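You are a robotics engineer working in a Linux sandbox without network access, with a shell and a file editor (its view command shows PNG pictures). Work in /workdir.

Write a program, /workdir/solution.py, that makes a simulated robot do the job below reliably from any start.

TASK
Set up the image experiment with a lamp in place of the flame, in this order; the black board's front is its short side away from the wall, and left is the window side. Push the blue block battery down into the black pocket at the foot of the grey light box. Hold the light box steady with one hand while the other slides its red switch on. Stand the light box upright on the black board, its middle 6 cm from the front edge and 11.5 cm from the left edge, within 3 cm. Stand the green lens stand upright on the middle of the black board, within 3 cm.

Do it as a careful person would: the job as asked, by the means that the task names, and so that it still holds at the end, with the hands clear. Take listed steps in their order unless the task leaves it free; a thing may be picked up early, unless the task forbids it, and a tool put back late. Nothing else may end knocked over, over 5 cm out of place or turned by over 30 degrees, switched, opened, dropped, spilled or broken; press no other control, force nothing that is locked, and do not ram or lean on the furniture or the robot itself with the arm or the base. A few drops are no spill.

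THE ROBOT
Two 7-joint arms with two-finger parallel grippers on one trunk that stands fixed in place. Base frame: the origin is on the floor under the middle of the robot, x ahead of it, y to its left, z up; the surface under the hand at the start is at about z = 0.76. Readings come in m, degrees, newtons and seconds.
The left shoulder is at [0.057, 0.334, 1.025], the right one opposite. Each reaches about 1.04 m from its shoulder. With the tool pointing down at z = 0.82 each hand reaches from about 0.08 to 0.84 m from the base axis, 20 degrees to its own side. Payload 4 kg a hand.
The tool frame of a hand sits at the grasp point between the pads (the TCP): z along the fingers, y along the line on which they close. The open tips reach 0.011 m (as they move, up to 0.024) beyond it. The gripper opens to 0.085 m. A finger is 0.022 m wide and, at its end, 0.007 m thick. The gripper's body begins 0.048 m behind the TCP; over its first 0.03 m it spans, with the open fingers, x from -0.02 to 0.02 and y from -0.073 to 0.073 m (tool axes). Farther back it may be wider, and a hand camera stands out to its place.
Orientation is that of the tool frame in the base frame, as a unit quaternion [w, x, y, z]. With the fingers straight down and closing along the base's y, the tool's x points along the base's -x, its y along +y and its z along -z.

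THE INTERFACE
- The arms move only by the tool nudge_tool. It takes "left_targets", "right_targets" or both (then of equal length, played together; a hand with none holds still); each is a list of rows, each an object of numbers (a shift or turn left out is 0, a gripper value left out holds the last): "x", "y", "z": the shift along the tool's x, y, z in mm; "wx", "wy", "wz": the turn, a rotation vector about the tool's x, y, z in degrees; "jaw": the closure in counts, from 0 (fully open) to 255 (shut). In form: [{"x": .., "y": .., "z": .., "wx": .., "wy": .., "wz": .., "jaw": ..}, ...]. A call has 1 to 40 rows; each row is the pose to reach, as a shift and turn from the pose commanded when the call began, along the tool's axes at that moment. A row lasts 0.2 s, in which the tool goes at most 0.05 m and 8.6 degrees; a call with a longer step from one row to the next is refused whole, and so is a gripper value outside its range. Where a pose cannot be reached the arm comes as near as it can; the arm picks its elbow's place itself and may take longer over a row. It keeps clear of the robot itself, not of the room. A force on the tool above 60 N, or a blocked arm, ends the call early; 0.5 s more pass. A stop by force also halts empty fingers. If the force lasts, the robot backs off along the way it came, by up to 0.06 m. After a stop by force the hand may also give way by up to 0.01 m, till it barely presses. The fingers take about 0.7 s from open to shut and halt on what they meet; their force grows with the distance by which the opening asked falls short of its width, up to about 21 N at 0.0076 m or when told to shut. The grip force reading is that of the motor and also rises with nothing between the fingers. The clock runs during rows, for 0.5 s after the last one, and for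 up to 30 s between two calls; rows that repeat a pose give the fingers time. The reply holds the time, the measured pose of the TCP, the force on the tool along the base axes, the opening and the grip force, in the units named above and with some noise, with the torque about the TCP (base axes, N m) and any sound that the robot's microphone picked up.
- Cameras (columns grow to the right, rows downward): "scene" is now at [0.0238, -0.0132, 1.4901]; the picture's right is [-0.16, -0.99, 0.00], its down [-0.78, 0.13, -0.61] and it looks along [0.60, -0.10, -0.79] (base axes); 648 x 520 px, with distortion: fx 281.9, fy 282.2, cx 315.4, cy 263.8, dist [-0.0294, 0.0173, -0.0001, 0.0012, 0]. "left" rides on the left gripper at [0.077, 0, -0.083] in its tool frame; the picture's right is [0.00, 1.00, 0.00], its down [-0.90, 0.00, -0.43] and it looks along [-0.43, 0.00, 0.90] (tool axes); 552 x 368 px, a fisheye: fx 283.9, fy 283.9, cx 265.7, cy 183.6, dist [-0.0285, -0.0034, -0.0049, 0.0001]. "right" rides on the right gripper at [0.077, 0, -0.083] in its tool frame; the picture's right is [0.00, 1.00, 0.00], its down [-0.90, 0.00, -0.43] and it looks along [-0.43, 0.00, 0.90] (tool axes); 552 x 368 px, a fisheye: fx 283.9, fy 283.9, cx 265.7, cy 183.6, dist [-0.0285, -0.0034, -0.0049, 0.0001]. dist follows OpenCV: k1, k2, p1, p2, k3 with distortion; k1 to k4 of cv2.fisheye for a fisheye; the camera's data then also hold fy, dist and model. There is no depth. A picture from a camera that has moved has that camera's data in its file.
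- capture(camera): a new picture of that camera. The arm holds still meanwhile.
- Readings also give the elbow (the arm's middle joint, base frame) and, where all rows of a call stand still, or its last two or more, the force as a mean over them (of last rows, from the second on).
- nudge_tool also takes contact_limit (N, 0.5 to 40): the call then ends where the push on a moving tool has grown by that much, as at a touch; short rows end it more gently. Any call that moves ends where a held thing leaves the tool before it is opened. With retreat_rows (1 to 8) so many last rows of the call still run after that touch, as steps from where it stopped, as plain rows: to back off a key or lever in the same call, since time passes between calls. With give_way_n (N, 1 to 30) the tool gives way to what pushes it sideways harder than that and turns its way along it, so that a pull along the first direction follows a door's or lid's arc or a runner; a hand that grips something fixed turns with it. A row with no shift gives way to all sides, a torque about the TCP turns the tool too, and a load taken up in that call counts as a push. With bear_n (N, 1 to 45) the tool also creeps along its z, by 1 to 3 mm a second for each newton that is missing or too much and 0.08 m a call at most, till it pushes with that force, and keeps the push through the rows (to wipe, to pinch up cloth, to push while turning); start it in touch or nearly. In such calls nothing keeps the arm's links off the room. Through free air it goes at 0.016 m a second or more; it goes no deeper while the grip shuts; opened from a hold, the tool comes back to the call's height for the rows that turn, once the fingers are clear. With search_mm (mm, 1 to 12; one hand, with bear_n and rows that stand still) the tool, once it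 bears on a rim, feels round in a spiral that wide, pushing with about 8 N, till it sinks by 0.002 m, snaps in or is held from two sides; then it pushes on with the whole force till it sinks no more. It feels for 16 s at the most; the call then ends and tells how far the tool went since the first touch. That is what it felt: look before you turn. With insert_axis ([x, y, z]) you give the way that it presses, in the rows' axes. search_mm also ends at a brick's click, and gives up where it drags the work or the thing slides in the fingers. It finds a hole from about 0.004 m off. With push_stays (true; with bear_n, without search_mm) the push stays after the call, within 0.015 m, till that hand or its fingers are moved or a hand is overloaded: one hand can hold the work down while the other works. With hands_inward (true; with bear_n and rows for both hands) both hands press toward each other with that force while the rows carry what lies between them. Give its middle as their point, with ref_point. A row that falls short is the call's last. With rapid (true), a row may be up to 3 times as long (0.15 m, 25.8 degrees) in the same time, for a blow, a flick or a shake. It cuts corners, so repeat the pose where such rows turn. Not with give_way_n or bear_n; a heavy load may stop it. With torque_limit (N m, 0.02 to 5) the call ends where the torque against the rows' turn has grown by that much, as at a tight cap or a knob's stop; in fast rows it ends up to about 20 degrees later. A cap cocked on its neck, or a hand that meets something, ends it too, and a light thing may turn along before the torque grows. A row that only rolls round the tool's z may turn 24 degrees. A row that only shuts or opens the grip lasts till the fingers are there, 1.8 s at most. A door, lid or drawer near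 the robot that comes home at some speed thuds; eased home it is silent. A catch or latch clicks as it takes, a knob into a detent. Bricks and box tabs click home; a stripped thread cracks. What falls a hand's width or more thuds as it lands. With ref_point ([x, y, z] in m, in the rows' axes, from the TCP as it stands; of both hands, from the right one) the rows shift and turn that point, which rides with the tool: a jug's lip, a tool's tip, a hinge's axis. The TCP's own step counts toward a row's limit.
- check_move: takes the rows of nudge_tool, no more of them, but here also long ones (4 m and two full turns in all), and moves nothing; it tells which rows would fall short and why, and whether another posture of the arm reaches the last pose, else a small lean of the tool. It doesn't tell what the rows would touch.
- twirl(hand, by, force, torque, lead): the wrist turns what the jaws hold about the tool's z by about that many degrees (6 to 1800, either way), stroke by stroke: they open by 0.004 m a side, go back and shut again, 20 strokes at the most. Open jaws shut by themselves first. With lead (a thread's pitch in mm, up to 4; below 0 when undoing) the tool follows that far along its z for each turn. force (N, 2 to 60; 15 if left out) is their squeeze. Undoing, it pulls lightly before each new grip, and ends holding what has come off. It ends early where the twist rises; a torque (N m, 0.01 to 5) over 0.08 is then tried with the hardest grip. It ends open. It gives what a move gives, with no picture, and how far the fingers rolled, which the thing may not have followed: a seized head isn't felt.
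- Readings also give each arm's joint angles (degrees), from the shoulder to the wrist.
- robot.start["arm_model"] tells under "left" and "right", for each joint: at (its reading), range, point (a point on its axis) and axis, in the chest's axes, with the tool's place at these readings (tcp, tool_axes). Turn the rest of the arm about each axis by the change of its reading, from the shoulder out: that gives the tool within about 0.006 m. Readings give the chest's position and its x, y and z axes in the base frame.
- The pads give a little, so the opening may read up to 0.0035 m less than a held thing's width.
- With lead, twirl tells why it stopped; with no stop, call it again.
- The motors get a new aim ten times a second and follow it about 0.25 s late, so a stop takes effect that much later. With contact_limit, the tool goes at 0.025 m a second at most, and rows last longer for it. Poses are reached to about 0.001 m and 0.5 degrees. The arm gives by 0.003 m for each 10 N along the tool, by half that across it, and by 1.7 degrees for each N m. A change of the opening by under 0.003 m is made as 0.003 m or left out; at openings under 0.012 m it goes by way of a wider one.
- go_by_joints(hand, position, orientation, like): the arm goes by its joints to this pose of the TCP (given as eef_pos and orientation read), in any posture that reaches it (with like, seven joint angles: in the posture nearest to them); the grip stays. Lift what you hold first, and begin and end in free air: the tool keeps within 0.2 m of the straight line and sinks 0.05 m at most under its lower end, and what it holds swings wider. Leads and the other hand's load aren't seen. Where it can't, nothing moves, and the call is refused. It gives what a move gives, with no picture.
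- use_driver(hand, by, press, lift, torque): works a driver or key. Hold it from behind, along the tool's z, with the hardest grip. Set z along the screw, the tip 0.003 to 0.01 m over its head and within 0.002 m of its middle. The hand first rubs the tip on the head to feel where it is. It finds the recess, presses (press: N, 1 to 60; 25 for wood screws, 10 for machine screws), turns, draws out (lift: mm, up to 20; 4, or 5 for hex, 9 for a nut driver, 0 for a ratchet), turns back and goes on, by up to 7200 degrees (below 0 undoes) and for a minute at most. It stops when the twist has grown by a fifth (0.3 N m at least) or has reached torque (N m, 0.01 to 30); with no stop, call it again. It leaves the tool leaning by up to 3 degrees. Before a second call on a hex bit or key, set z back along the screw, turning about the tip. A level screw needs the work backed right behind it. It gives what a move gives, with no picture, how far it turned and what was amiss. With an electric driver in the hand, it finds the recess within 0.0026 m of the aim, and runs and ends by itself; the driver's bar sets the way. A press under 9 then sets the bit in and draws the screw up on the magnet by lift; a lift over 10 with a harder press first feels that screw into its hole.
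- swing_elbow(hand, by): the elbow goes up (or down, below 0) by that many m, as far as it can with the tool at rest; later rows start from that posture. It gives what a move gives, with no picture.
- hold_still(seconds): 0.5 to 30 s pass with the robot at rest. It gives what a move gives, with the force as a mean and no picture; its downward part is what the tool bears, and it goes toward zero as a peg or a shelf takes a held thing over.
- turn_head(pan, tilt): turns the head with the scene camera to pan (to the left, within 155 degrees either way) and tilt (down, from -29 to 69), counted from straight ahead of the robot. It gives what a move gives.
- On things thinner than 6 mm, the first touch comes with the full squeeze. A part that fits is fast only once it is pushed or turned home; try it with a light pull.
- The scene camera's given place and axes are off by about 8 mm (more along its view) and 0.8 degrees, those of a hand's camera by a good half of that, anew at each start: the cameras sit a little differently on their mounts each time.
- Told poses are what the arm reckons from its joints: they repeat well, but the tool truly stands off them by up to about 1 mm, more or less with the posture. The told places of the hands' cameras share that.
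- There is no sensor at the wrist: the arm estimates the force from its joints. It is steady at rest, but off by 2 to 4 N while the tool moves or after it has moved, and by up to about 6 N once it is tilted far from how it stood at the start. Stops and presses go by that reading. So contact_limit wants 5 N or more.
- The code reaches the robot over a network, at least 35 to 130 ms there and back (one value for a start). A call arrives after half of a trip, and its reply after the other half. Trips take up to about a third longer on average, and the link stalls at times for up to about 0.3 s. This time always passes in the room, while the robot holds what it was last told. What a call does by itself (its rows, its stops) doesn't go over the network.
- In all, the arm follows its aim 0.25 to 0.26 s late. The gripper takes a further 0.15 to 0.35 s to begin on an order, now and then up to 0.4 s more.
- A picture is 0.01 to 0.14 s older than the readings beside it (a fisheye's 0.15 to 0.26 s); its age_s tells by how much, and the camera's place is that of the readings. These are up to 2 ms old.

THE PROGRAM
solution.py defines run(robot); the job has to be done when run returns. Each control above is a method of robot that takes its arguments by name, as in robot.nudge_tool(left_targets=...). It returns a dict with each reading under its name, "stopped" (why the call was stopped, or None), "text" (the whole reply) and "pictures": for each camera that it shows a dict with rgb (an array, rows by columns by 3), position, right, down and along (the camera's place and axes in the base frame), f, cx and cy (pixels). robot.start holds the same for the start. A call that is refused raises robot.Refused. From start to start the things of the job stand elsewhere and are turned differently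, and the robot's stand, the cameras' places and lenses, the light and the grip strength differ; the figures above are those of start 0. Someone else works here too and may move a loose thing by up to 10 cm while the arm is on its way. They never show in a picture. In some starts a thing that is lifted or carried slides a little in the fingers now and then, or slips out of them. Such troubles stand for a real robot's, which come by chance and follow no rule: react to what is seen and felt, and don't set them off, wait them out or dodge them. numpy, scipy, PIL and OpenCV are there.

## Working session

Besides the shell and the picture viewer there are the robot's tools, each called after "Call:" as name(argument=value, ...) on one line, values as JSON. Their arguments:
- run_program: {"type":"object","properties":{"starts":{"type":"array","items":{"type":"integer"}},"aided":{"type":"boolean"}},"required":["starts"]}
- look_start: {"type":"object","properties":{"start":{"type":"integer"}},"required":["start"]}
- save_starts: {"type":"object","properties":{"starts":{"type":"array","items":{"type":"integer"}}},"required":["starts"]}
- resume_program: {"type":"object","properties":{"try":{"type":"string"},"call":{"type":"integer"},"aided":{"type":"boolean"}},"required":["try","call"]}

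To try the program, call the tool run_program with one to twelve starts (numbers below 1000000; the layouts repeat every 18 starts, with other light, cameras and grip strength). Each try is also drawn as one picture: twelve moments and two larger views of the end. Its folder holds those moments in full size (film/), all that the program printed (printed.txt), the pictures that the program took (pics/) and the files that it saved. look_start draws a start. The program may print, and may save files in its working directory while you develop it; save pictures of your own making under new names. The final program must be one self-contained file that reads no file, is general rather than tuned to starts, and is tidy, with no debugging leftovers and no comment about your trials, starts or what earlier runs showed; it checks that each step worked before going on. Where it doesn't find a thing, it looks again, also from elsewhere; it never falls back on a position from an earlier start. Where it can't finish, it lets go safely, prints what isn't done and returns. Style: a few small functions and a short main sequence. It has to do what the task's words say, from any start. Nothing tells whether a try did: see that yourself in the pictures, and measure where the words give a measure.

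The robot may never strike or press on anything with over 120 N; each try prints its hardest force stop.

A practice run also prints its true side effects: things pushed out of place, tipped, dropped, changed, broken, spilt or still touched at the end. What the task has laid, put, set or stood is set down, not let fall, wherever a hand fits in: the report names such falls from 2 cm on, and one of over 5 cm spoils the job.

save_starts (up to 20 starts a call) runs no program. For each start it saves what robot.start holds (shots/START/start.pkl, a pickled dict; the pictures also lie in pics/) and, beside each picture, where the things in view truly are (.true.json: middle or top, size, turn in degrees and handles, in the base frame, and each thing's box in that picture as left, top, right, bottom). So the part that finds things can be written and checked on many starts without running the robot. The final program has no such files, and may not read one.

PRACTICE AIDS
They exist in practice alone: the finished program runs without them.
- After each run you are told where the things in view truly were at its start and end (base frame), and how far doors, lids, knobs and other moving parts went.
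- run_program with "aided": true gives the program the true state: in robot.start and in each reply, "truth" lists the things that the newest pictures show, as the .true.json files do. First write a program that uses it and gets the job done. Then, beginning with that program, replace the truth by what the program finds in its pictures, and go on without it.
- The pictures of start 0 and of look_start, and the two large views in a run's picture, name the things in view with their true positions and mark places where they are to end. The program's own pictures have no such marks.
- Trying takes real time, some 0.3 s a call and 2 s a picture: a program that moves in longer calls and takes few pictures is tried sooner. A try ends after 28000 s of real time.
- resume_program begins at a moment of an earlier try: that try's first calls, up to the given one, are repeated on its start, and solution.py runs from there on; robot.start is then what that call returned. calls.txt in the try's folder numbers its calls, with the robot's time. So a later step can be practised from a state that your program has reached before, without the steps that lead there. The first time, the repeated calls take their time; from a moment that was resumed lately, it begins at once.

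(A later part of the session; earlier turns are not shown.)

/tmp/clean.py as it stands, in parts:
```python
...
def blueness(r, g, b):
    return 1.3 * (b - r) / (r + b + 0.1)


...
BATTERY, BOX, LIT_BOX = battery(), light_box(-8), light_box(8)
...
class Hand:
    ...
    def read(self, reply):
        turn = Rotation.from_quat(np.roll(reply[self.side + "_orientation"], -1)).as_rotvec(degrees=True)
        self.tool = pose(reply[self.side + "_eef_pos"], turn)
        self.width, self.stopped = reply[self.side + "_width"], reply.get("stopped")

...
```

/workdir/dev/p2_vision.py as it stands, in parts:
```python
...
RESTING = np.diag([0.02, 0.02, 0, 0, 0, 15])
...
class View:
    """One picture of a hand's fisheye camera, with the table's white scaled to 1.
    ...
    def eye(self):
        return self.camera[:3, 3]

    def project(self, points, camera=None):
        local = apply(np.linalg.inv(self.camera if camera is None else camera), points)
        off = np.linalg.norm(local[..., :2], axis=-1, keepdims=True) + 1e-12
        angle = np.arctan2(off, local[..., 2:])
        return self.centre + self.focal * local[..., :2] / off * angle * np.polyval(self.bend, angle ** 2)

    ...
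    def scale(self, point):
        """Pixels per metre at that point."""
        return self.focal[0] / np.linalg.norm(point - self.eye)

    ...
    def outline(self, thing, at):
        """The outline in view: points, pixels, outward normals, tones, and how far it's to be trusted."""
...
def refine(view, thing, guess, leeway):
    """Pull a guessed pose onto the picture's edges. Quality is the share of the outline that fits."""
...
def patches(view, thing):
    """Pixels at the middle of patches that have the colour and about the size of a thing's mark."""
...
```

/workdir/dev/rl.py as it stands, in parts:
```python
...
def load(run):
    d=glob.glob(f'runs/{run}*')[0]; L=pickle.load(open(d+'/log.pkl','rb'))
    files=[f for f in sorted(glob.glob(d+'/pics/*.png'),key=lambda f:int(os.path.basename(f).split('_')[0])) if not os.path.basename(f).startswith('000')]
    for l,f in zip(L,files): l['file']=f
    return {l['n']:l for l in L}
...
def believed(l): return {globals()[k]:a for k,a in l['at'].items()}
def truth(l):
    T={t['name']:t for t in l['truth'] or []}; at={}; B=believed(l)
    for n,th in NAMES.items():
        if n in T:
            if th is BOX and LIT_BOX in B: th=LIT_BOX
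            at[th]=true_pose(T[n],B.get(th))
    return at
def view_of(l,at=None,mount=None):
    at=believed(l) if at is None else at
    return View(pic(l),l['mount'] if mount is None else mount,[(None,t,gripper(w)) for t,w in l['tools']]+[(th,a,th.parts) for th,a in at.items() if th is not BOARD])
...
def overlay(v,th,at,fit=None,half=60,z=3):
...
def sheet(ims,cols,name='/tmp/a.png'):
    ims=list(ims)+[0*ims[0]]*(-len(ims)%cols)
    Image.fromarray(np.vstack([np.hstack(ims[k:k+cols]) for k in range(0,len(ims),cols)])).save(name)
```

```bash
cd /workdir; cat dev/p5_job.py; cat dev/tail.py; cat dev/build.sh; cat dev/tr.sh; cat dev/rl.py
```

```text
# ---------------------------------------------------------------- the job

TURNING_SPOT = np.array([0.36, -0.03, TABLE])
WORKING_SPOT = np.array([0.42, 0.13, TABLE])
ELBOW_ROOM = [block((-90, 130), (-55, 55), (0, 130))]
SQUARE_TURNS = Rotation.create_group("O").as_matrix()
# Tool poses in the light box's frame.
PUSHING = stance((0, -0.0448, 0.057), 90, 35)
STEADYING = stance((-0.035, 0, 0.08), 0, 50)
SLIDING = stance((-0.008, 0.003, 0.143), 90, 0)
# Offsets (m) at which the battery feels for the pocket, in the light box's frame.
PROBES = [(x / 1000, y / 1000, 0) for x in (0, 2.5, -2.5) for y in (0, 1.7, -1.7, 3.4, -3.4)]
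# Places on the board, 6 cm from its front and 11.5 cm from its left edge for the light box.
BOX_PLACES = [pose(BOARD_CORNER * (-1, 1, 1) + (0.066, -0.115, 0), (0, 0, -90))]
LENS_PLACES = [pose(BOARD_CORNER[2] * UP, (0, 0, yaw)) for yaw in (-90, 90)]


def roomy(bench, thing, spot):
    """A spot on the table, shifted sideways if other things leave no room to work there."""
    others = bench.others(thing)
    return spot + min(((0, y, 0) for y in (0, -0.04, 0.04, -0.08, 0.08, -0.12)),
                      key=lambda y: crowding(ELBOW_ROOM, pose(spot + y), others) + 300 * abs(y[1]))


def squared(thing, at, turn, spot):
    """The thing turned, squared up to the base's axes, and laid on the table at a spot."""
    turned = (pose(turn=turn) @ at)[:3, :3]
    square = pose(turn=rotation_vector(max(SQUARE_TURNS, key=lambda axes: (axes * turned).sum())))
    return thing.grounded(pose(spot - apply(square, thing.middle)) @ square, TABLE)


def line_up(bench, thing, axis, heading):
    """Bring a thing to the turning spot with an axis toward a heading; True if it lay so already."""
    at = bench.at[thing]
    goal = squared(thing, at, (0, 0, heading - azimuth(at[:3, axis])), roomy(bench, thing, TURNING_SPOT))
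    if close(at, goal, 0.045, 12):
        return True
    bench.move(thing, [goal])
    return False


def tip(bench, thing):
    """Give a thing a quarter turn that brings its top toward the robot."""
    at = bench.at[thing]
    bench.move(thing, [squared(thing, at, (0, -90, 0), apply(at, thing.middle))])


def stand(bench, thing, find_goals, distance, angle):
    """Move a thing, standing it up if it has fallen, till it is seen to stand at one of the goals."""
    for _ in range(6):
        goals, at = find_goals(), bench.find(thing)
        if at[2, 2] > 0.995 and any(close(at, goal, distance, angle) for goal in goals):
            return
        if at[2, 2] > 0.8:
            bench.move(thing, goals)
        elif line_up(bench, thing, 2, 0):
            tip(bench, thing)
    raise Trouble(f"the {thing.name} doesn't stay where it is put")


def turn_battery_over(bench):
    """Tip the battery till its studs point down, or will after the quarter turn on the way to the pocket."""
    for _ in range(10):
        at = bench.find(BATTERY)
        if line_up(bench, BATTERY, *((0, -90) if abs(at[2, 0]) < 0.7 else (1, 0))):
            if min(at[0, 2], at[2, 2]) < -0.8:
                return
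            tip(bench, BATTERY)
    raise Trouble("the battery doesn't stay as it is turned")


def bring_box_near(bench):
    """Stand the light box where both hands reach it, with its pocket toward the robot."""
    stand(bench, BOX, lambda: [pose(roomy(bench, BOX, WORKING_SPOT), (0, 0, -90))], 0.045, 12)


def feel_into_pocket(bench):
    """Lower the held battery at one offset after another till it enters, then push it home."""
    hand = bench.hold.hand
    for offset in PROBES:
        home = bench.at[BOX] @ pose(offset) @ SEAT @ bench.hold.grasp
        hand.move(raised(home, 0.03), 0.006, contact_limit=10)
        hand.feel(raised(home, 0.014), 6)
        if hand.tool[2, 3] < home[2, 3] + 0.02:
            hand.feel(raised(home, -0.006), 14)
        if hand.width < bench.hold.width - 0.007:
            raise Trouble("the battery slipped out")
        if hand.tool[2, 3] < home[2, 3] + 0.003:
            return True
        hand.move(at_least(hand.tool, home[2, 3] + 0.03), 0.006)
    return False


def push_battery_home(bench):
    beside = bench.at[BOX] @ pose((0.06, -0.055, 0)) @ SEAT
    bench.pick(Hold(bench.right, BATTERY, between(SEAT, PUSHING), BATTERY.grips[0].width))
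    bench.carry(beside)
    bench.right.move(raised(bench.right.tool, 0.023), 0.006)
    bench.track(bench.right, BOX)
    bench.check_hold()
    if not feel_into_pocket(bench):
        bench.right.move(raised(beside @ bench.hold.grasp, 0.03), 0.006)
        raise Trouble("the battery doesn't enter the pocket")
    bench.let_go()


def battery_is_in(bench):
    """Whether the battery's blue end shows at its seat."""
    box = bench.find(BOX, heading=0)
    end = [(x, y, -24.2) for x in (-8, 0, 8) for y in (-4, 0, 4)]
    colours = surface(bench.view, BATTERY, box @ SEAT, end)
    return colours is not None and np.median(blueness(*colours.T)) > 0.15


def calibrate_cameras(bench):
    bench.find(LENS)
    bench.calibrate(bench.right, LENS)
    bench.find(BOX)
    bench.calibrate(bench.left, BOX)


def insert_battery(bench):
    if not (bench.failures and battery_is_in(bench)):
        turn_battery_over(bench)
        bring_box_near(bench)
        push_battery_home(bench)
        if not battery_is_in(bench):
            raise Trouble("the battery isn't seen in the pocket")
    bench.at.pop(BATTERY, None)


def switch_is_on(bench):
    """Whether the newest view shows red at the ON end of the switch's way, and none at the OFF end."""
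    ends = [surface(bench.view, BOX, bench.at[BOX], [(x, y, 127) for y in (1, 3, 5)]) for x in (-11, 11)]
    if any(colours is None for colours in ends):
        raise Trouble("the switch can't be seen")
    off, on = (redness(*colours.T).mean() for colours in ends)
    return on > 0.15 and on > off + 0.1


def slide_switch(bench):
    """The left hand holds the light box by its side while a finger of the right pushes the switch."""
    right = bench.right
    bench.pick(Hold(bench.left, BOX, STEADYING, BOX.grips[1].width))
    right.travel(raised(bench.at[BOX] @ SLIDING, 0.05))
    right.jaws(0.03)
    box = bench.track(right, BOX)
    right.move(raised(box @ SLIDING, 0.03))
    right.move(box @ SLIDING, 0.005, contact_limit=8)
    right.feel(box @ pose((0.03, 0, 0)) @ SLIDING, 12)
    right.move(pose(-0.005 * box[:3, 0]) @ right.tool)
    right.park()
    bench.let_go()


def arrow_glows(bench):
    box = bench.at[BOX]
    view = bench.look_at(bench.left, apply(box, BOX.middle), 0.24, azimuth(-box[:3, 1]), 20)
    colours = surface(view, BOX, box, list(itertools.product(range(-9, 10, 2), [15.7], range(78, 104, 2))))
    return colours is not None and np.percentile(colours.mean(1), 95) > 1


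def switch_on(bench):
    bring_box_near(bench)
    if not switch_is_on(bench):
        slide_switch(bench)
        bench.find(BOX)
        if not switch_is_on(bench):
            raise Trouble("the switch didn't move")
    if not arrow_glows(bench):
        print("The battery is in and the switch is on, but the lamp isn't seen to glow.")
    bench.box, bench.at[LIT_BOX] = LIT_BOX, bench.at.pop(BOX)


def stand_on_board(bench, thing, places):
    stand(bench, thing, lambda: [board @ place for board in [bench.find(BOARD)] for place in places], 0.013, 12)


def place_box(bench):
    stand_on_board(bench, LIT_BOX, BOX_PLACES)


def place_lens(bench):
    stand_on_board(bench, LENS, LENS_PLACES)


def persist(bench, step):
    """Look over the table and take a step, again and again if need be; True once it has worked."""
    for bench.failures in range(8):
        try:
            bench.let_go()
            bench.survey([BOARD, bench.box, LENS, OTHER_LENS])
            step(bench)
            return True
        except (Trouble, bench.right.robot.Refused) as trouble:
            print(f"Taking it up again: {trouble}.")
    return False


STEPS = [("find the things", calibrate_cameras),
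         ("push the battery into the pocket", insert_battery),
         ("slide the switch on", switch_on),
         ("stand the light box on the board", place_box),
         ("stand the green lens stand on the board", place_lens),
         ("see that the light box still stands in its place", place_box)]


def run(robot):
    bench = Bench(robot)
    for done, (_, step) in enumerate(STEPS):
        if not persist(bench, step):
            print("Not done:", "; ".join(words for words, _ in STEPS[done:]))
            break
    else:
        print("The experiment is set up.")
    bench.let_go()


# ======== development logging
import pickle, time, sys, re, traceback
_LOG, _OUT, _S = [], open("trace.txt", "w"), dict(t=0, truth=None, n=0, t0=time.time(), calls=0)
def _say(*a): print("%5.1f #%d" % (_S["t"], _S["calls"]), *a, file=_OUT, flush=True)
_NAMES = {"battery": "block battery", "light box": "light box", "green lens stand": "medium-focus convex lens stand", "blue lens stand": "concave lens stand", "black board": "base board"}
_CENTRE = {"battery": (0, 0, 0), "light box": (0, -0.0135, 0.058), "green lens stand": (0, 0, 0.06), "blue lens stand": (0, 0, 0.06), "black board": (0, 0, 0.0075)}
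def _err(thing, at):
    t = {t["name"]: t for t in _S["truth"] or []}.get(_NAMES[thing.name])
    c = apply(at, _CENTRE[thing.name]); s = "%s at %s yaw %.0f tilt %.0f" % (thing.name[:9], (c * 1000).round().astype(int), azimuth(at[:3, 0]), np.degrees(np.arccos(np.clip(at[2, 2], -1, 1))))
    if t is None: return s
    m = 90 if thing is BOARD else 360 if thing.name == "light box" else 180
    return s + " ERR %s y%.0f t%.0f" % (((c - t["centre"]) * 1000).round().astype(int), (azimuth(at[:3, 0]) - t["yaw"] + m / 2) % m - m / 2, np.degrees(np.arccos(np.clip(at[2, 2], -1, 1))) - t["tilt"])
class _Robot:
    def __init__(s, r): s.r = r; s.start = r.start; s.Refused = r.Refused
    def __getattr__(s, name):
        def call(**kw):
            _S["calls"] += 1
            try: rep = getattr(s.r, name)(**kw)
            except s.Refused as e:
                _S["calls"] -= 1; _say("REFUSED", name, str(e)[:300]); raise
            _S["t"] = rep.get("t", _S["t"])
            if name == "capture": _S["truth"] = rep.get("truth")
            elif name != "hold_still":
                side = kw.get("hand") or ("left" if "left_targets" in kw else "right")
                extra = [l for l in rep["text"].split("\n") if not re.match(r"(t:|left_|right_|chest|head|left joints|right joints)", l)]
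                R = Rotation.from_quat(np.roll(rep[side + "_orientation"], -1)).as_euler("ZXY", degrees=True)
                _say("      .", name[:2], side[0], (np.array(rep[side + "_eef_pos"]) * 1000).round(1), "h%.0f p%.0f w%.1f" % (R[0], wrap(180 - R[2]), rep[side + "_width"] * 1000), rep[side + "_contact_force"], np.round(rep[side + "_joint angles"]).astype(int), " | ".join(extra)[:160])
            return rep
        return call
def _wrap(cls, name, after):
    f = getattr(cls, name) if isinstance(cls, type) else cls[name]
    def g(*a, **k):
        try: r = f(*a, **k)
        except Trouble as e:
            if not hasattr(e, "said"): e.said = 1; _say("TROUBLE in", name, e, "q%.2f" % _S.get("q", 0))
            raise
        after(r, *a); return r
    setattr(cls, name, g) if isinstance(cls, type) else cls.__setitem__(name, g)
def _looked(r, b, hand):
    _S["n"] += 1; _S["q"] = 0
    _LOG.append(dict(n=_S["n"], call=_S["calls"], side=hand.side, tools=[(h.tool, h.width) for h in b.hands], mount=hand.mount, truth=_S["truth"], at={[k for k, v in globals().items() if v is t][0]: a for t, a in b.at.items()}, hold=b.hold and (b.hold.thing.name, b.hold.grasp)))
def _q(r, *a): _S["q"] = max(_S.get("q", 0), r.quality)
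def _report(what, thing, at):
    _say(what, "pic", _S["n"], "q%.2f" % _S["q"], _err(thing, at) if at is not None else thing.name + " NONE"); _S["q"] = 0
_wrap(Eyes, "look", _looked); _wrap(globals(), "refine", _q)
_wrap(Eyes, "spot", lambda r, b, t: _report("spot", t, b.at[t] if r else None))
_wrap(Eyes, "track", lambda r, b, h, t: _report("track", t, r))
_wrap(Eyes, "calibrate", lambda r, b, h, t: _report("calib %s %s" % ((h.mount[:3, 3] * 1000).round(1), rotation_vector(h.mount).round(2)), t, b.at[t]))
_wrap(Bench, "check_hold", lambda r, b: _report("hold %s" % (np.linalg.inv(b.hold.grasp)[:3, 3] * 1000).round().astype(int), b.hold.thing, b.at[b.hold.thing]))
_wrap(Bench, "plan", lambda r, b, t, g: _say("PLAN", t.name, r[0].hand.side, "w%.0f" % (r[0].width * 1000), *[(r[0].hand.coordinates(e @ r[0].grasp)[:5] * (1000, 1000, 1000, 1, 1)).round().astype(int) for e in (b.at[t], r[1])]))
_wrap(Bench, "route", lambda r, b, g: _say("route", len(r)))
_wrap(globals(), "plus_lead", lambda r, *a: r and _say("   plus %.2f" % r))
for _n in ("battery_is_in", "switch_is_on", "arrow_glows", "feel_into_pocket"): _wrap(globals(), _n, lambda r, *a, n=_n: _say("CHECK", n, r))
for _n in ("pick", "carry", "find"): _wrap(Bench, _n, lambda *a: None)
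_wrap(globals(), "persist", lambda r, b, s: _say("==== STEP", s.__name__, r, "failures", b.failures, "real %.0f s cpu %.0f" % (time.time() - _S["t0"], time.process_time())))
_run = run
def run(robot):
    try: _run(_Robot(robot))
    finally: pickle.dump(_LOG, open("log.pkl", "wb")); _OUT.close()
#!/bin/bash
cd /workdir; cat dev/p1_shapes.py dev/p2_vision.py dev/p3_hand.py dev/p4_bench.py dev/p5_job.py > /tmp/clean.py
if [ "$1" = clean ]; then cp /tmp/clean.py solution.py; else cat /tmp/clean.py dev/tail.py > solution.py; fi
python -c "import ast;ast.parse(open('solution.py').read())"; wc -l solution.py
#!/bin/bash
# compact trace: dev/tr.sh run [grep pattern]
grep -v '       \. ' runs/$1*/trace.txt | sed -E 's/ at \[[^]]*\]//; s/ +/ /g; s/light box/box/; s/battery/bat/; s/green len/gre/; s/blue lens/blu/; s/black boa/brd/; s/^ ?[0-9.]+ //' | grep -E "${2:-.}" | cut -c1-150
import sys,pickle,json,time,glob,types,os
from PIL import Image
exec(open('/tmp/clean.py').read())
LN='medium-focus convex lens stand'
NAMES={'block battery':BATTERY,'light box':BOX,LN:LENS,'concave lens stand':OTHER_LENS,'base board':BOARD}
def true_pose(t,est=None):
    n=t['name']; c=np.array(t['centre']); R=pose(turn=(0,0,t['yaw']))
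    if n=='block battery':
        k=t['tilt']; k=k if k>3 else 0
        opts=[pose(c)@R@pose(turn=(s*k,0,0))@pose(turn=(0,0,z)) for s in (1,-1) for z in (0,180)]
        return opts[0] if est is None else min(opts,key=lambda o:np.linalg.norm(o[:3,:3]-est[:3,:3]))
    if n=='light box': return pose(c)@R@pose((0,0.0135,-0.058))
    if n=='base board': return pose(c-[0,0,0.0075],(0,0,t['yaw']%180-90))
    return pose(c)@R@pose((0,0,-0.06))
def load(run):
    d=glob.glob(f'runs/{run}*')[0]; L=pickle.load(open(d+'/log.pkl','rb'))
    files=[f for f in sorted(glob.glob(d+'/pics/*.png'),key=lambda f:int(os.path.basename(f).split('_')[0])) if not os.path.basename(f).startswith('000')]
    for l,f in zip(L,files): l['file']=f
    return {l['n']:l for l in L}
def pic(l):
    p=json.load(open(l['file'][:-3]+'json')); p['rgb']=np.array(Image.open(l['file']).convert('RGB')); return p
def believed(l): return {globals()[k]:a for k,a in l['at'].items()}
def truth(l):
    T={t['name']:t for t in l['truth'] or []}; at={}; B=believed(l)
    for n,th in NAMES.items():
        if n in T:
            if th is BOX and LIT_BOX in B: th=LIT_BOX
            at[th]=true_pose(T[n],B.get(th))
    return at
def view_of(l,at=None,mount=None):
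    at=believed(l) if at is None else at
    return View(pic(l),l['mount'] if mount is None else mount,[(None,t,gripper(w)) for t,w in l['tools']]+[(th,a,th.parts) for th,a in at.items() if th is not BOARD])
def err(a,b):
    d=between(a,b); return '%5.1f %5.1f %5.1f r%4.1f'%(*(1000*(b[:3,3]-a[:3,3])),np.linalg.norm(rotation_vector(d)))
def overlay(v,th,at,fit=None,half=60,z=3):
    c=v.project(apply(at,th.cloud.mean(0))); x0,y0=(c-half).round().astype(int)
    M=np.array([[z,0,-z*x0+(z-1)/2],[0,z,-z*y0+(z-1)/2]],float)
    im=cv2.warpAffine(np.uint8(np.clip(v.image*200,0,255)),M,(int(2*half*z),int(2*half*z)),flags=cv2.INTER_CUBIC)
    P=lambda p:tuple((M[:,:2]@p+M[:,2]).round().astype(int).tolist())
    if fit is None or fit.edges is None:
        for p in v.outline(th,at)[1]: cv2.circle(im,P(p),1,(255,255,0),-1)
    else:
        for p in v.project(apply(fit.pose,fit.edges.points)): cv2.circle(im,P(p),1,(0,255,255),-1)
        for p,w in zip(fit.edges.pixels,fit.edges.weights): cv2.circle(im,P(p),1,(255,0,0) if w>0.5 else (255,0,255),-1)
        cv2.putText(im,'%.2f'%fit.quality,(5,20),0,0.7,(255,0,0),2)
    return im
def sheet(ims,cols,name='/tmp/a.png'):
    ims=list(ims)+[0*ims[0]]*(-len(ims)%cols)
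    Image.fromarray(np.vstack([np.hstack(ims[k:k+cols]) for k in range(0,len(ims),cols)])).save(name)
```

```bash
cd /workdir; dev/build.sh >/dev/null; for r in runs/*; do echo $r $(ls $r/pics/*.png | wc -l) $(ls $r | tr '\n' ' '); done; cat dev/tv.py | head -40; ls shots | head -30; ls shots/1 shots/1/pics
```

```text
runs/002_start0 18 calls.txt film film.png pics printed.txt solution.py
runs/003_start0 22 calls.txt film film.png pics printed.txt solution.py
runs/004_start0 17 calls.txt film film.png pics printed.txt solution.py
runs/005_start1 53 calls.txt film film.png log.pkl pics printed.txt solution.py
runs/005_start2 53 calls.txt film film.png log.pkl pics printed.txt solution.py
runs/005_start3 53 calls.txt film film.png log.pkl pics printed.txt solution.py
runs/005_start4 53 calls.txt film film.png log.pkl pics printed.txt solution.py
runs/006_start0 53 calls.txt film film.png log.pkl pics printed.txt solution.py
runs/006_start1 53 calls.txt film film.png log.pkl pics printed.txt solution.py
runs/006_start3 53 calls.txt film film.png log.pkl pics printed.txt solution.py
runs/007_start0 28 calls.txt film film.png log.pkl pics printed.txt solution.py
runs/007_start1 42 calls.txt film film.png log.pkl pics printed.txt solution.py
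runs/007_start3 33 calls.txt film film.png log.pkl pics printed.txt solution.py
runs/008_start0 1 calls.txt film film.png pics printed.txt solution.py
runs/009_start3 1 calls.txt film film.png pics printed.txt solution.py
runs/010_start3 1 calls.txt film film.png pics printed.txt solution.py
runs/011_start0 72 calls.txt film film.png log.pkl pics printed.txt solution.py trace.txt
runs/012_start0 99 calls.txt film film.png log.pkl pics printed.txt solution.py trace.txt
runs/012_start1 111 calls.txt film film.png log.pkl pics printed.txt solution.py trace.txt
import sys,pickle,json,time,glob
exec(open('dev/p1_shapes.py').read()+open('dev/p2_vision.py').read())
LN='medium-focus convex lens stand'
def true_pose(t):
    n=t['name']; c=np.array(t['centre']); R=pose(turn=(0,0,t['yaw']))
    if n=='block battery':
        k=t['tilt']; return pose(c)@R@pose(turn=(k if k>20 else 0,0,0))
    if n=='light box': return pose(c)@R@pose((0,0.0135,-0.058))
    if n=='base board': return pose(c-[0,0,0.0075],(0,0,t['yaw']%180-90))
    return pose(c)@R@pose((0,0,-0.06))
def scene(l):
    T={t['name']:t for t in l['truth']}; at={}
    for n,th in (('block battery',BATTERY),('light box',BOX),(LN,LENS),('concave lens stand',OTHER_LENS),('base board',BOARD)):
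        if n in T:
            if th is BOX and T.get('light box switch',{}).get('now',0)>0.008: th=LIT_BOX
            at[th]=true_pose(T[n])
    return at
def view_of(l,mount,at):
    tool=np.eye(4); tool[:3,:3]=l['R']; tool[:3,3]=l['p']
    return View(l['pic'],mount,[(None,tool,gripper(l['width']))]+[(th,a,th.parts) for th,a in at.items() if th is not BOARD]),tool
def err(a,b):
    d=between(a,b); return '%5.1f %5.1f %5.1f r%4.1f'%(*(1000*(b[:3,3]-a[:3,3])),np.linalg.norm(rotation_vector(d)))
def calib(L,idx,th):
    vs,fs=[],[]
    for i in idx:
        at=scene(L[i]); v,_=view_of(L[i],np.eye(4),at); f=best_fit(v,th,[at[th]],LEANING); vs.append(v); fs.append(f)
    fs[-1]=best_fit(vs[-1],th,[at[th]],RESTING)
    m,p=better_mount(vs,fs,th,np.eye(4)); print('calib',[round(f.quality,2) for f in fs],(m[:3,3]*1000).round(1),rotation_vector(m).round(2),err(at[th],p),[round(refine(v,th,p,RESTING).quality,2) for v in vs])
    return m
if __name__=='__main__':
  for r in sys.argv[1:]:
    L=pickle.load(open(f'runs/{r}/log.pkl','rb'))
    M={'right':calib(L,range(12,17),BOX),'left':calib(L,(7,9,11,32,37,39),BOX) if 0 else None}
    for i,l in enumerate(L):
        if l['side']=='left': continue
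        at=scene(l); v,tool=view_of(l,M['right'],at); out=[]
        for th,a in at.items():
            if th is OTHER_LENS: continue
            held=l['tag']=='held' and np.linalg.norm(apply(a,th.middle)-l['p'])<0.045
            g=altered(a,np.array([0.002,-0.002,0,0,0,3]))
0
1
10
11
12
13
14
15
16
17
2
3
4
5
6
7
8
9
shots/1:
pics
start.pkl

shots/1/pics:
000_left.json
000_left.png
000_left.true.json
000_right.json
000_right.png
000_right.true.json
000_scene.json
000_scene.png
000_scene.true.json
```

```bash
cd /workdir; dev/tr.sh 012_start1 'bat|TROUBLE|STEP|CHECK' | head -90
```

```text
#56 ==== STEP calibrate_cameras True failures 0 real 69 s cpu 11
#63 spot pic 17 q0.68 bat yaw 147 tilt 180 ERR [1 0 0] y1 t180
#67 spot pic 18 q0.66 bat yaw 90 tilt 90 ERR [-151 -380 -15] y-56 t90
#67 PLAN bat right w26 [ 322 -345 787 -180 5] [351 -30 787 0 5]
#72 track pic 19 q0.43 bat yaw 90 tilt 90 ERR [-153 -380 -15] y-56 t90
#76 TROUBLE in track the bat isn't as it was last seen q0.24
#84 CHECK bat_is_in False
#88 spot pic 23 q0.49 bat NONE
#91 spot pic 24 q0.97 bat yaw 145 tilt 175 ERR [ 2 1 -8] y-1 t175
#95 spot pic 25 q0.68 bat yaw 147 tilt 176 ERR [ -5 2 -14] y1 t176
#95 PLAN bat right w26 [ 460 37 788 -123 0] [360 -30 802 0 0]
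#100 track pic 26 q0.36 bat yaw 153 tilt 176 ERR [ -2 -6 -14] y7 t176
#104 track pic 27 q0.37 bat yaw 147 tilt 176 ERR [ -3 -7 -14] y1 t176
#109 hold [-3 0 23] pic 28 q0.53 bat yaw 148 tilt 159 ERR [ -5 -10 -21] y-0 t155
#112 hold [-2 1 35] pic 29 q0.64 bat yaw -142 tilt 166 ERR [ 4 -1 -34] y0 t154
#115 hold [-2 1 35] pic 30 q0.66 bat yaw -89 tilt 175 ERR [ -2 1 -34] y1 t155
#123 spot pic 31 q0.73 bat yaw -99 tilt 90 ERR [ 1 -1 0] y0 t0
#123 PLAN bat right w26 [405 -44 787 -9 -50] [358 -39 812 0 40]
#128 track pic 32 q0.80 bat yaw -99 tilt 90 ERR [ 2 -1 0] y0 t0
#132 track pic 33 q0.81 bat yaw -99 tilt 90 ERR [2 0 0] y-0 t0
#136 hold [ 1 0 40] pic 34 q0.83 bat yaw -101 tilt 97 ERR [-1 0 -6] y-1 t7
#137 TROUBLE in carry the right hand didn't arrive (stopped in row 6 (right hand): the held thing left the tool; the commanded pose is now the measure
#146 CHECK bat_is_in False
#150 spot pic 37 q0.76 bat yaw -99 tilt 90 ERR [1 0 0] y0 t0
#150 PLAN bat right w26 [403 -46 787 -9 -50] [356 -42 812 0 40]
#155 track pic 38 q0.72 bat yaw -98 tilt 90 ERR [ 1 -1 0] y1 t0
#159 TROUBLE in track the bat isn't as it was last seen q0.03
#167 CHECK bat_is_in False
#171 spot pic 42 q0.83 bat yaw -98 tilt 90 ERR [1 0 0] y1 t0
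#171 PLAN bat right w26 [350 -20 785 -8 -55] [304 -16 813 0 35]
#176 track pic 43 q0.74 bat yaw -98 tilt 90 ERR [ 2 -1 0] y1 t0
#180 track pic 44 q0.86 bat yaw -99 tilt 90 ERR [2 0 0] y0 t0
#184 hold [ 3 0 33] pic 45 q0.95 bat yaw -98 tilt 90 ERR [2 0 0] y1 t-0
#187 hold [ 3 0 36] pic 46 q0.96 bat yaw -92 tilt 20 ERR [2 0 0] y0 t2
#190 hold [ 3 0 36] pic 47 q0.94 bat yaw -90 tilt 2 ERR [2 0 0] y0 t1
#198 spot pic 48 q0.82 bat yaw -90 tilt 0 ERR [1 0 0] y-0 t0
#198 PLAN bat right w26 [339 -16 804 0 -55] [298 -16 788 0 35]
#203 track pic 49 q0.59 bat yaw -90 tilt 0 ERR [2 0 0] y0 t0
#207 track pic 50 q0.76 bat yaw -90 tilt 0 ERR [2 0 0] y0 t0
#211 hold [-8 0 29] pic 51 q0.79 bat yaw -90 tilt 1 ERR [ 1 1 -3] y0 t1
#214 hold [-8 0 29] pic 52 q0.96 bat yaw -90 tilt 72 ERR [3 1 1] y0 t-0
#217 hold [-8 0 29] pic 53 q0.93 bat yaw -90 tilt 90 ERR [3 0 1] y1 t0
#225 spot pic 54 q0.74 bat yaw -92 tilt 90 ERR [0 0 0] y-1 t-0
#265 track pic 63 q0.62 bat yaw -92 tilt 90 ERR [1 0 0] y-1 t-0
#269 track pic 64 q0.75 bat yaw -91 tilt 90 ERR [1 1 0] y0 t-0
#273 hold [ 3 0 31] pic 65 q0.83 bat yaw -92 tilt 90 ERR [1 0 1] y-0 t-0
#276 hold [ 3 0 31] pic 66 q0.81 bat yaw -91 tilt 144 ERR [0 0 2] y0 t-3
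#279 hold [ 1 0 34] pic 67 q0.70 bat yaw -90 tilt 176 ERR [1 0 0] y0 t-1
#285 hold [ 1 0 34] pic 69 q0.74 bat yaw -90 tilt 180 ERR [2 0 0] y0 t1
#288 CHECK feel_into_pocket True
#293 CHECK bat_is_in True
#293 ==== STEP insert_bat True failures 3 real 334 s cpu 64
#299 CHECK switch_is_on False
#327 CHECK switch_is_on True
#332 CHECK arrow_glows True
#332 ==== STEP switch_on True failures 0 real 379 s cpu 68
#380 ==== STEP place_box True failures 0 real 428 s cpu 74
#430 ==== STEP place_lens True failures 0 real 473 s cpu 77
#442 ==== STEP place_box True failures 0 real 486 s cpu 81
```

```bash
cd /workdir; cat > /tmp/t.py <<'E'
exec(open('dev/rl.py').read())
ims=[]
for run,ns in (('012_start1',(17,24,25,26,48,49,31,54)),('012_start0',()),):
    L=load(run)
    for n in ns:
        l=L[n]; T=truth(l); v=view_of(l,T); a=T[BATTERY]
        c=v.project(a[:3,3]); s=v.scale(a[:3,3]); half=int(0.04*s); z=300/(2*half)
        x0,y0=c-half
        M=np.array([[z,0,-z*x0],[0,z,-z*y0]])
        im=cv2.warpAffine(np.uint8(np.clip(v.image*200,0,255)),M,(300,300),flags=cv2.INTER_CUBIC)
        cv2.putText(im,'%d s%.0f'%(n,s),(5,20),0,0.6,(255,0,0),1)
        ims.append(im)
sheet(ims,4)
E
python /tmp/t.py
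```

```text
(no output)
```

View /tmp/a.png

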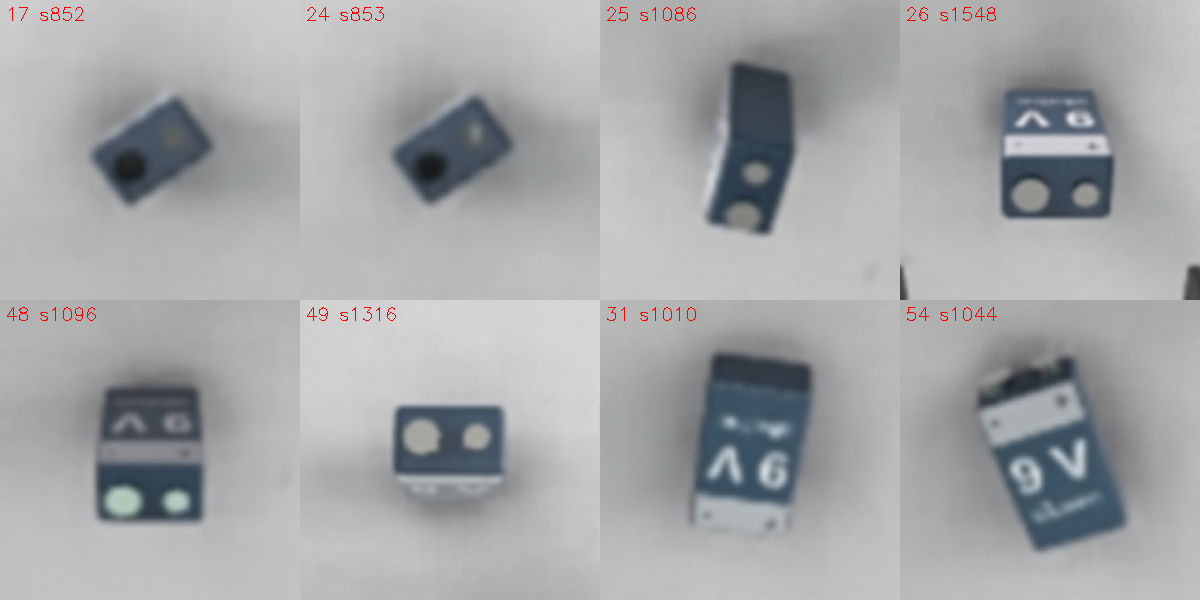

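```bash
cd /workdir; cat > /tmp/t.py <<'E'
exec(open('dev/rl.py').read())
L=load('012_start1'); ims=[]
for n in (18,19):
    l=L[n]; v=view_of(l); a=believed(L[19])[BATTERY]
    full=np.uint8(np.clip(v.image*200,0,255)); 
    for p in v.outline(BATTERY,a)[1]: cv2.circle(full,tuple(p.round().astype(int).tolist()),1,(255,255,0),-1)
    for p in patches(v,BATTERY): cv2.circle(full,tuple(p.round().astype(int).tolist()),6,(255,0,0),1)
    ims.append(full)
    ims.append(cv2.resize(overlay(v,BATTERY,a,refine(v,BATTERY,a,RESTING),half=46,z=4),(552,368)))
    print(refine(v,BATTERY,truth(l)[BATTERY],RESTING).quality)
sheet(ims,2)
E
python /tmp/t.py
```

```text
0.4369519285136763
0
```

View /tmp/a.png

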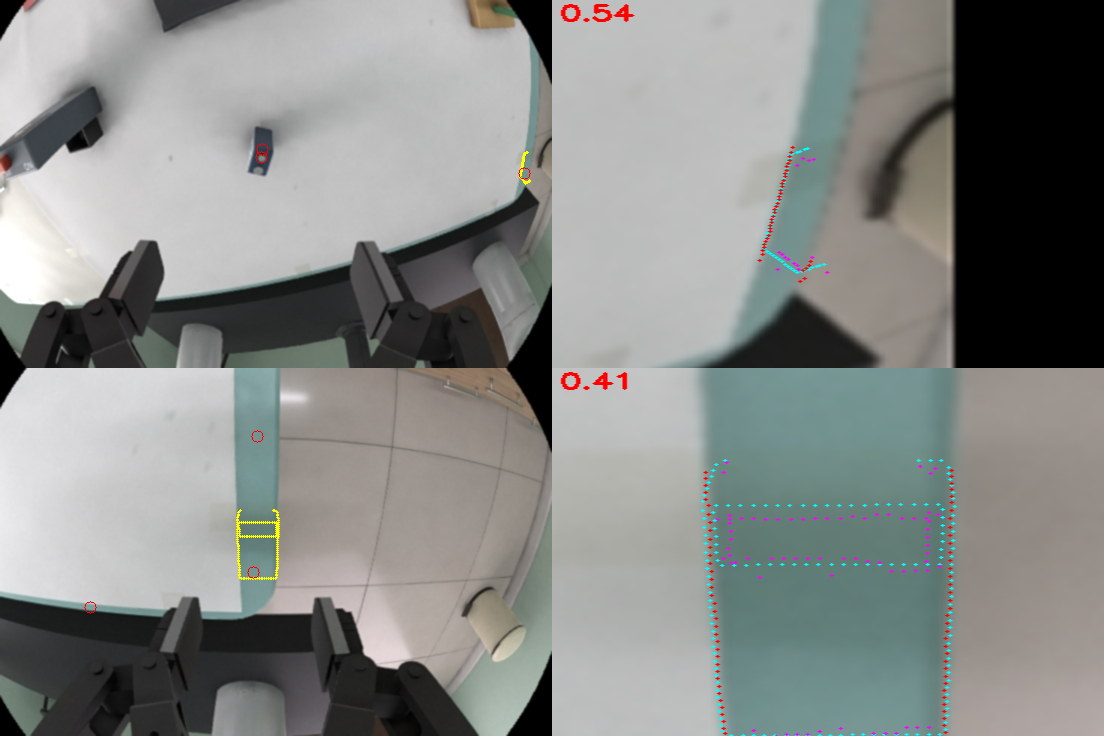

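```bash
cd /workdir; cat > /tmp/t.py <<'E'
exec(open('dev/rl.py').read())
def norm(rgb):
    image = cv2.GaussianBlur(np.float32(rgb), (0, 0), 0.7); level = image.min(2)
    return image / np.median(image[level >= np.percentile(level, 65)], axis=0)
for s in range(18):
  for side in ('left','right'):
    p=json.load(open(f'shots/{s}/pics/000_{side}.json')); p['rgb']=np.array(Image.open(f'shots/{s}/pics/000_{side}.png').convert('RGB'))
    T=json.load(open(f'shots/{s}/pics/000_{side}.true.json')); T=T if isinstance(T,list) else T.get('things',T)
    v=View(p,np.eye(4),[])
    out=''
    r,g,b=v.image.transpose(2,0,1); t=blueness(r,g,b)
    for th in T:
        if th['name'] in('block battery','concave lens stand','light box'):
            x0,y0,x1,y1=map(int,th['box']); m=np.zeros_like(t,bool); m[max(y0,0):y1,max(x0,0):x1]=1
            m&=t>0.11
            if m.sum()>10: out+=' %s %s'%(th['name'][:5],np.median(v.image[m],0).round(2))
    m=(t>0.11)&(g>0.5)
    if m.sum()>50: out+=' teal %s'%np.median(v.image[m],0).round(2)
    print(s,side[0],out)
E
python /tmp/t.py | cut -c1-140; for r in 011_start0 012_start0 012_start1; do dev/tr.sh $r 'track' | grep -v TROUBLE | awk '{printf "%s:%s ",$6,$5}'; echo; done
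```

```text
0 l  block [0.31 0.38 0.46] light [0.39 0.44 0.48] conca [0.36 0.44 0.56] teal [0.72 0.9  0.9 ]
0 r  block [0.36 0.42 0.47] light [0.32 0.36 0.39] conca [0.35 0.43 0.57] teal [0.57 0.72 0.7 ]
1 l  block [0.36 0.42 0.48] light [0.4  0.44 0.48] teal [0.74 0.91 0.91]
1 r  block [0.31 0.36 0.41] light [0.33 0.37 0.4 ] teal [0.56 0.71 0.7 ]
2 l  block [0.31 0.39 0.47] light [0.41 0.46 0.51] teal [0.61 0.75 0.75]
2 r  block [0.35 0.42 0.46] light [0.31 0.34 0.38] teal [0.59 0.73 0.73]
3 l  block [0.37 0.43 0.51] light [0.35 0.38 0.43] teal [0.63 0.77 0.77]
3 r  block [0.37 0.42 0.47] light [0.28 0.31 0.34] teal [0.6  0.74 0.74]
4 l  block [0.35 0.4  0.46] light [0.4  0.45 0.5 ] teal [0.65 0.81 0.8 ]
4 r  block [0.36 0.41 0.46] light [0.35 0.39 0.43] teal [0.59 0.74 0.73]
5 l  block [0.38 0.45 0.52] light [0.41 0.46 0.5 ] teal [0.76 0.95 0.96]
5 r  block [0.36 0.42 0.48] light [0.36 0.4  0.44] teal [0.59 0.74 0.73]
6 l  block [0.42 0.49 0.55] teal [0.68 0.86 0.83]
6 r  block [0.34 0.41 0.48] teal [0.58 0.73 0.72]
7 l  block [0.31 0.38 0.44] light [0.39 0.43 0.48] teal [0.75 0.94 0.94]
7 r  block [0.37 0.41 0.47] teal [0.59 0.73 0.73]
8 l  block [0.31 0.38 0.45] light [0.4  0.45 0.49] teal [0.66 0.8  0.8 ]
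8 r  block [0.38 0.45 0.5 ] light [0.4  0.45 0.48] teal [0.59 0.74 0.73]
9 l  block [0.43 0.49 0.56] light [0.4  0.45 0.5 ] teal [0.62 0.76 0.76]
9 r  block [0.3  0.37 0.43] teal [0.6  0.74 0.73]
10 l  block [0.4  0.45 0.52] light [0.4  0.44 0.48] teal [0.63 0.77 0.78]
10 r  block [0.32 0.37 0.43] light [0.35 0.39 0.43] teal [0.57 0.72 0.71]
11 l  block [0.42 0.48 0.53] light [0.37 0.41 0.46] teal [0.62 0.76 0.75]
11 r  block [0.31 0.38 0.44] light [0.3  0.34 0.37] teal [0.59 0.74 0.73]
12 l  block [0.41 0.47 0.53] light [0.43 0.47 0.52] teal [0.63 0.77 0.77]
12 r  block [0.29 0.35 0.42] light [0.35 0.39 0.43] teal [0.6  0.75 0.74]
13 l  block [0.42 0.48 0.53] light [0.42 0.47 0.51] teal [0.74 0.92 0.91]
13 r  block [0.31 0.36 0.41] teal [0.58 0.72 0.72]
14 l  block [0.37 0.42 0.48] light [0.41 0.46 0.51] teal [0.71 0.89 0.87]
14 r  block [0.32 0.37 0.42] teal [0.61 0.76 0.75]
15 l  block [0.37 0.41 0.47] light [0.38 0.42 0.46] teal [0.64 0.78 0.78]
15 r  block [0.36 0.42 0.47] light [0.36 0.4  0.44] teal [0.6  0.75 0.74]
16 l  block [0.39 0.44 0.49] light [0.38 0.42 0.46] conca [0.38 0.46 0.58] teal [0.71 0.9  0.88]
16 r  block [0.3  0.36 0.43] light [0.35 0.39 0.42] conca [0.35 0.43 0.56] teal [0.57 0.71 0.7 ]
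17 l  block [0.47 0.52 0.57] light [0.38 0.42 0.47] conca [0.4  0.47 0.59] teal [0.69 0.87 0.86]
17 r  block [0.34 0.39 0.45] conca [0.31 0.38 0.51] teal [0.53 0.67 0.66]
bat:q0.85 bat:q0.34 bat:q0.33 bat:q0.56 bat:q0.50 bat:q0.58 bat:q0.57 box:q0.54 box:q0.52 bat:q0.59 bat:q0.59 bat:q0.69 
bat:q0.87 bat:q0.90 bat:q0.62 bat:q0.81 box:q0.92 box:q0.77 bat:q0.65 bat:q0.74 bat:q0.80 bat:q0.65 bat:q0.74 bat:q0.63 bat:q0.75 box:q0.60 box:q0.69 box:q0.70 box:q0.77 box:q0.91 box:q0.79 gre:q0.79 gre:q0.88 
bat:q0.43 bat:q0.36 bat:q0.37 bat:q0.80 bat:q0.81 bat:q0.72 bat:q0.74 bat:q0.86 bat:q0.59 bat:q0.76 box:q0.75 box:q0.71 bat:q0.62 bat:q0.75 box:q0.59 box:q0.78 box:q0.77 box:q0.80 box:q0.81 box:q0.87 gre:q0.91 gre:q0.96 
```

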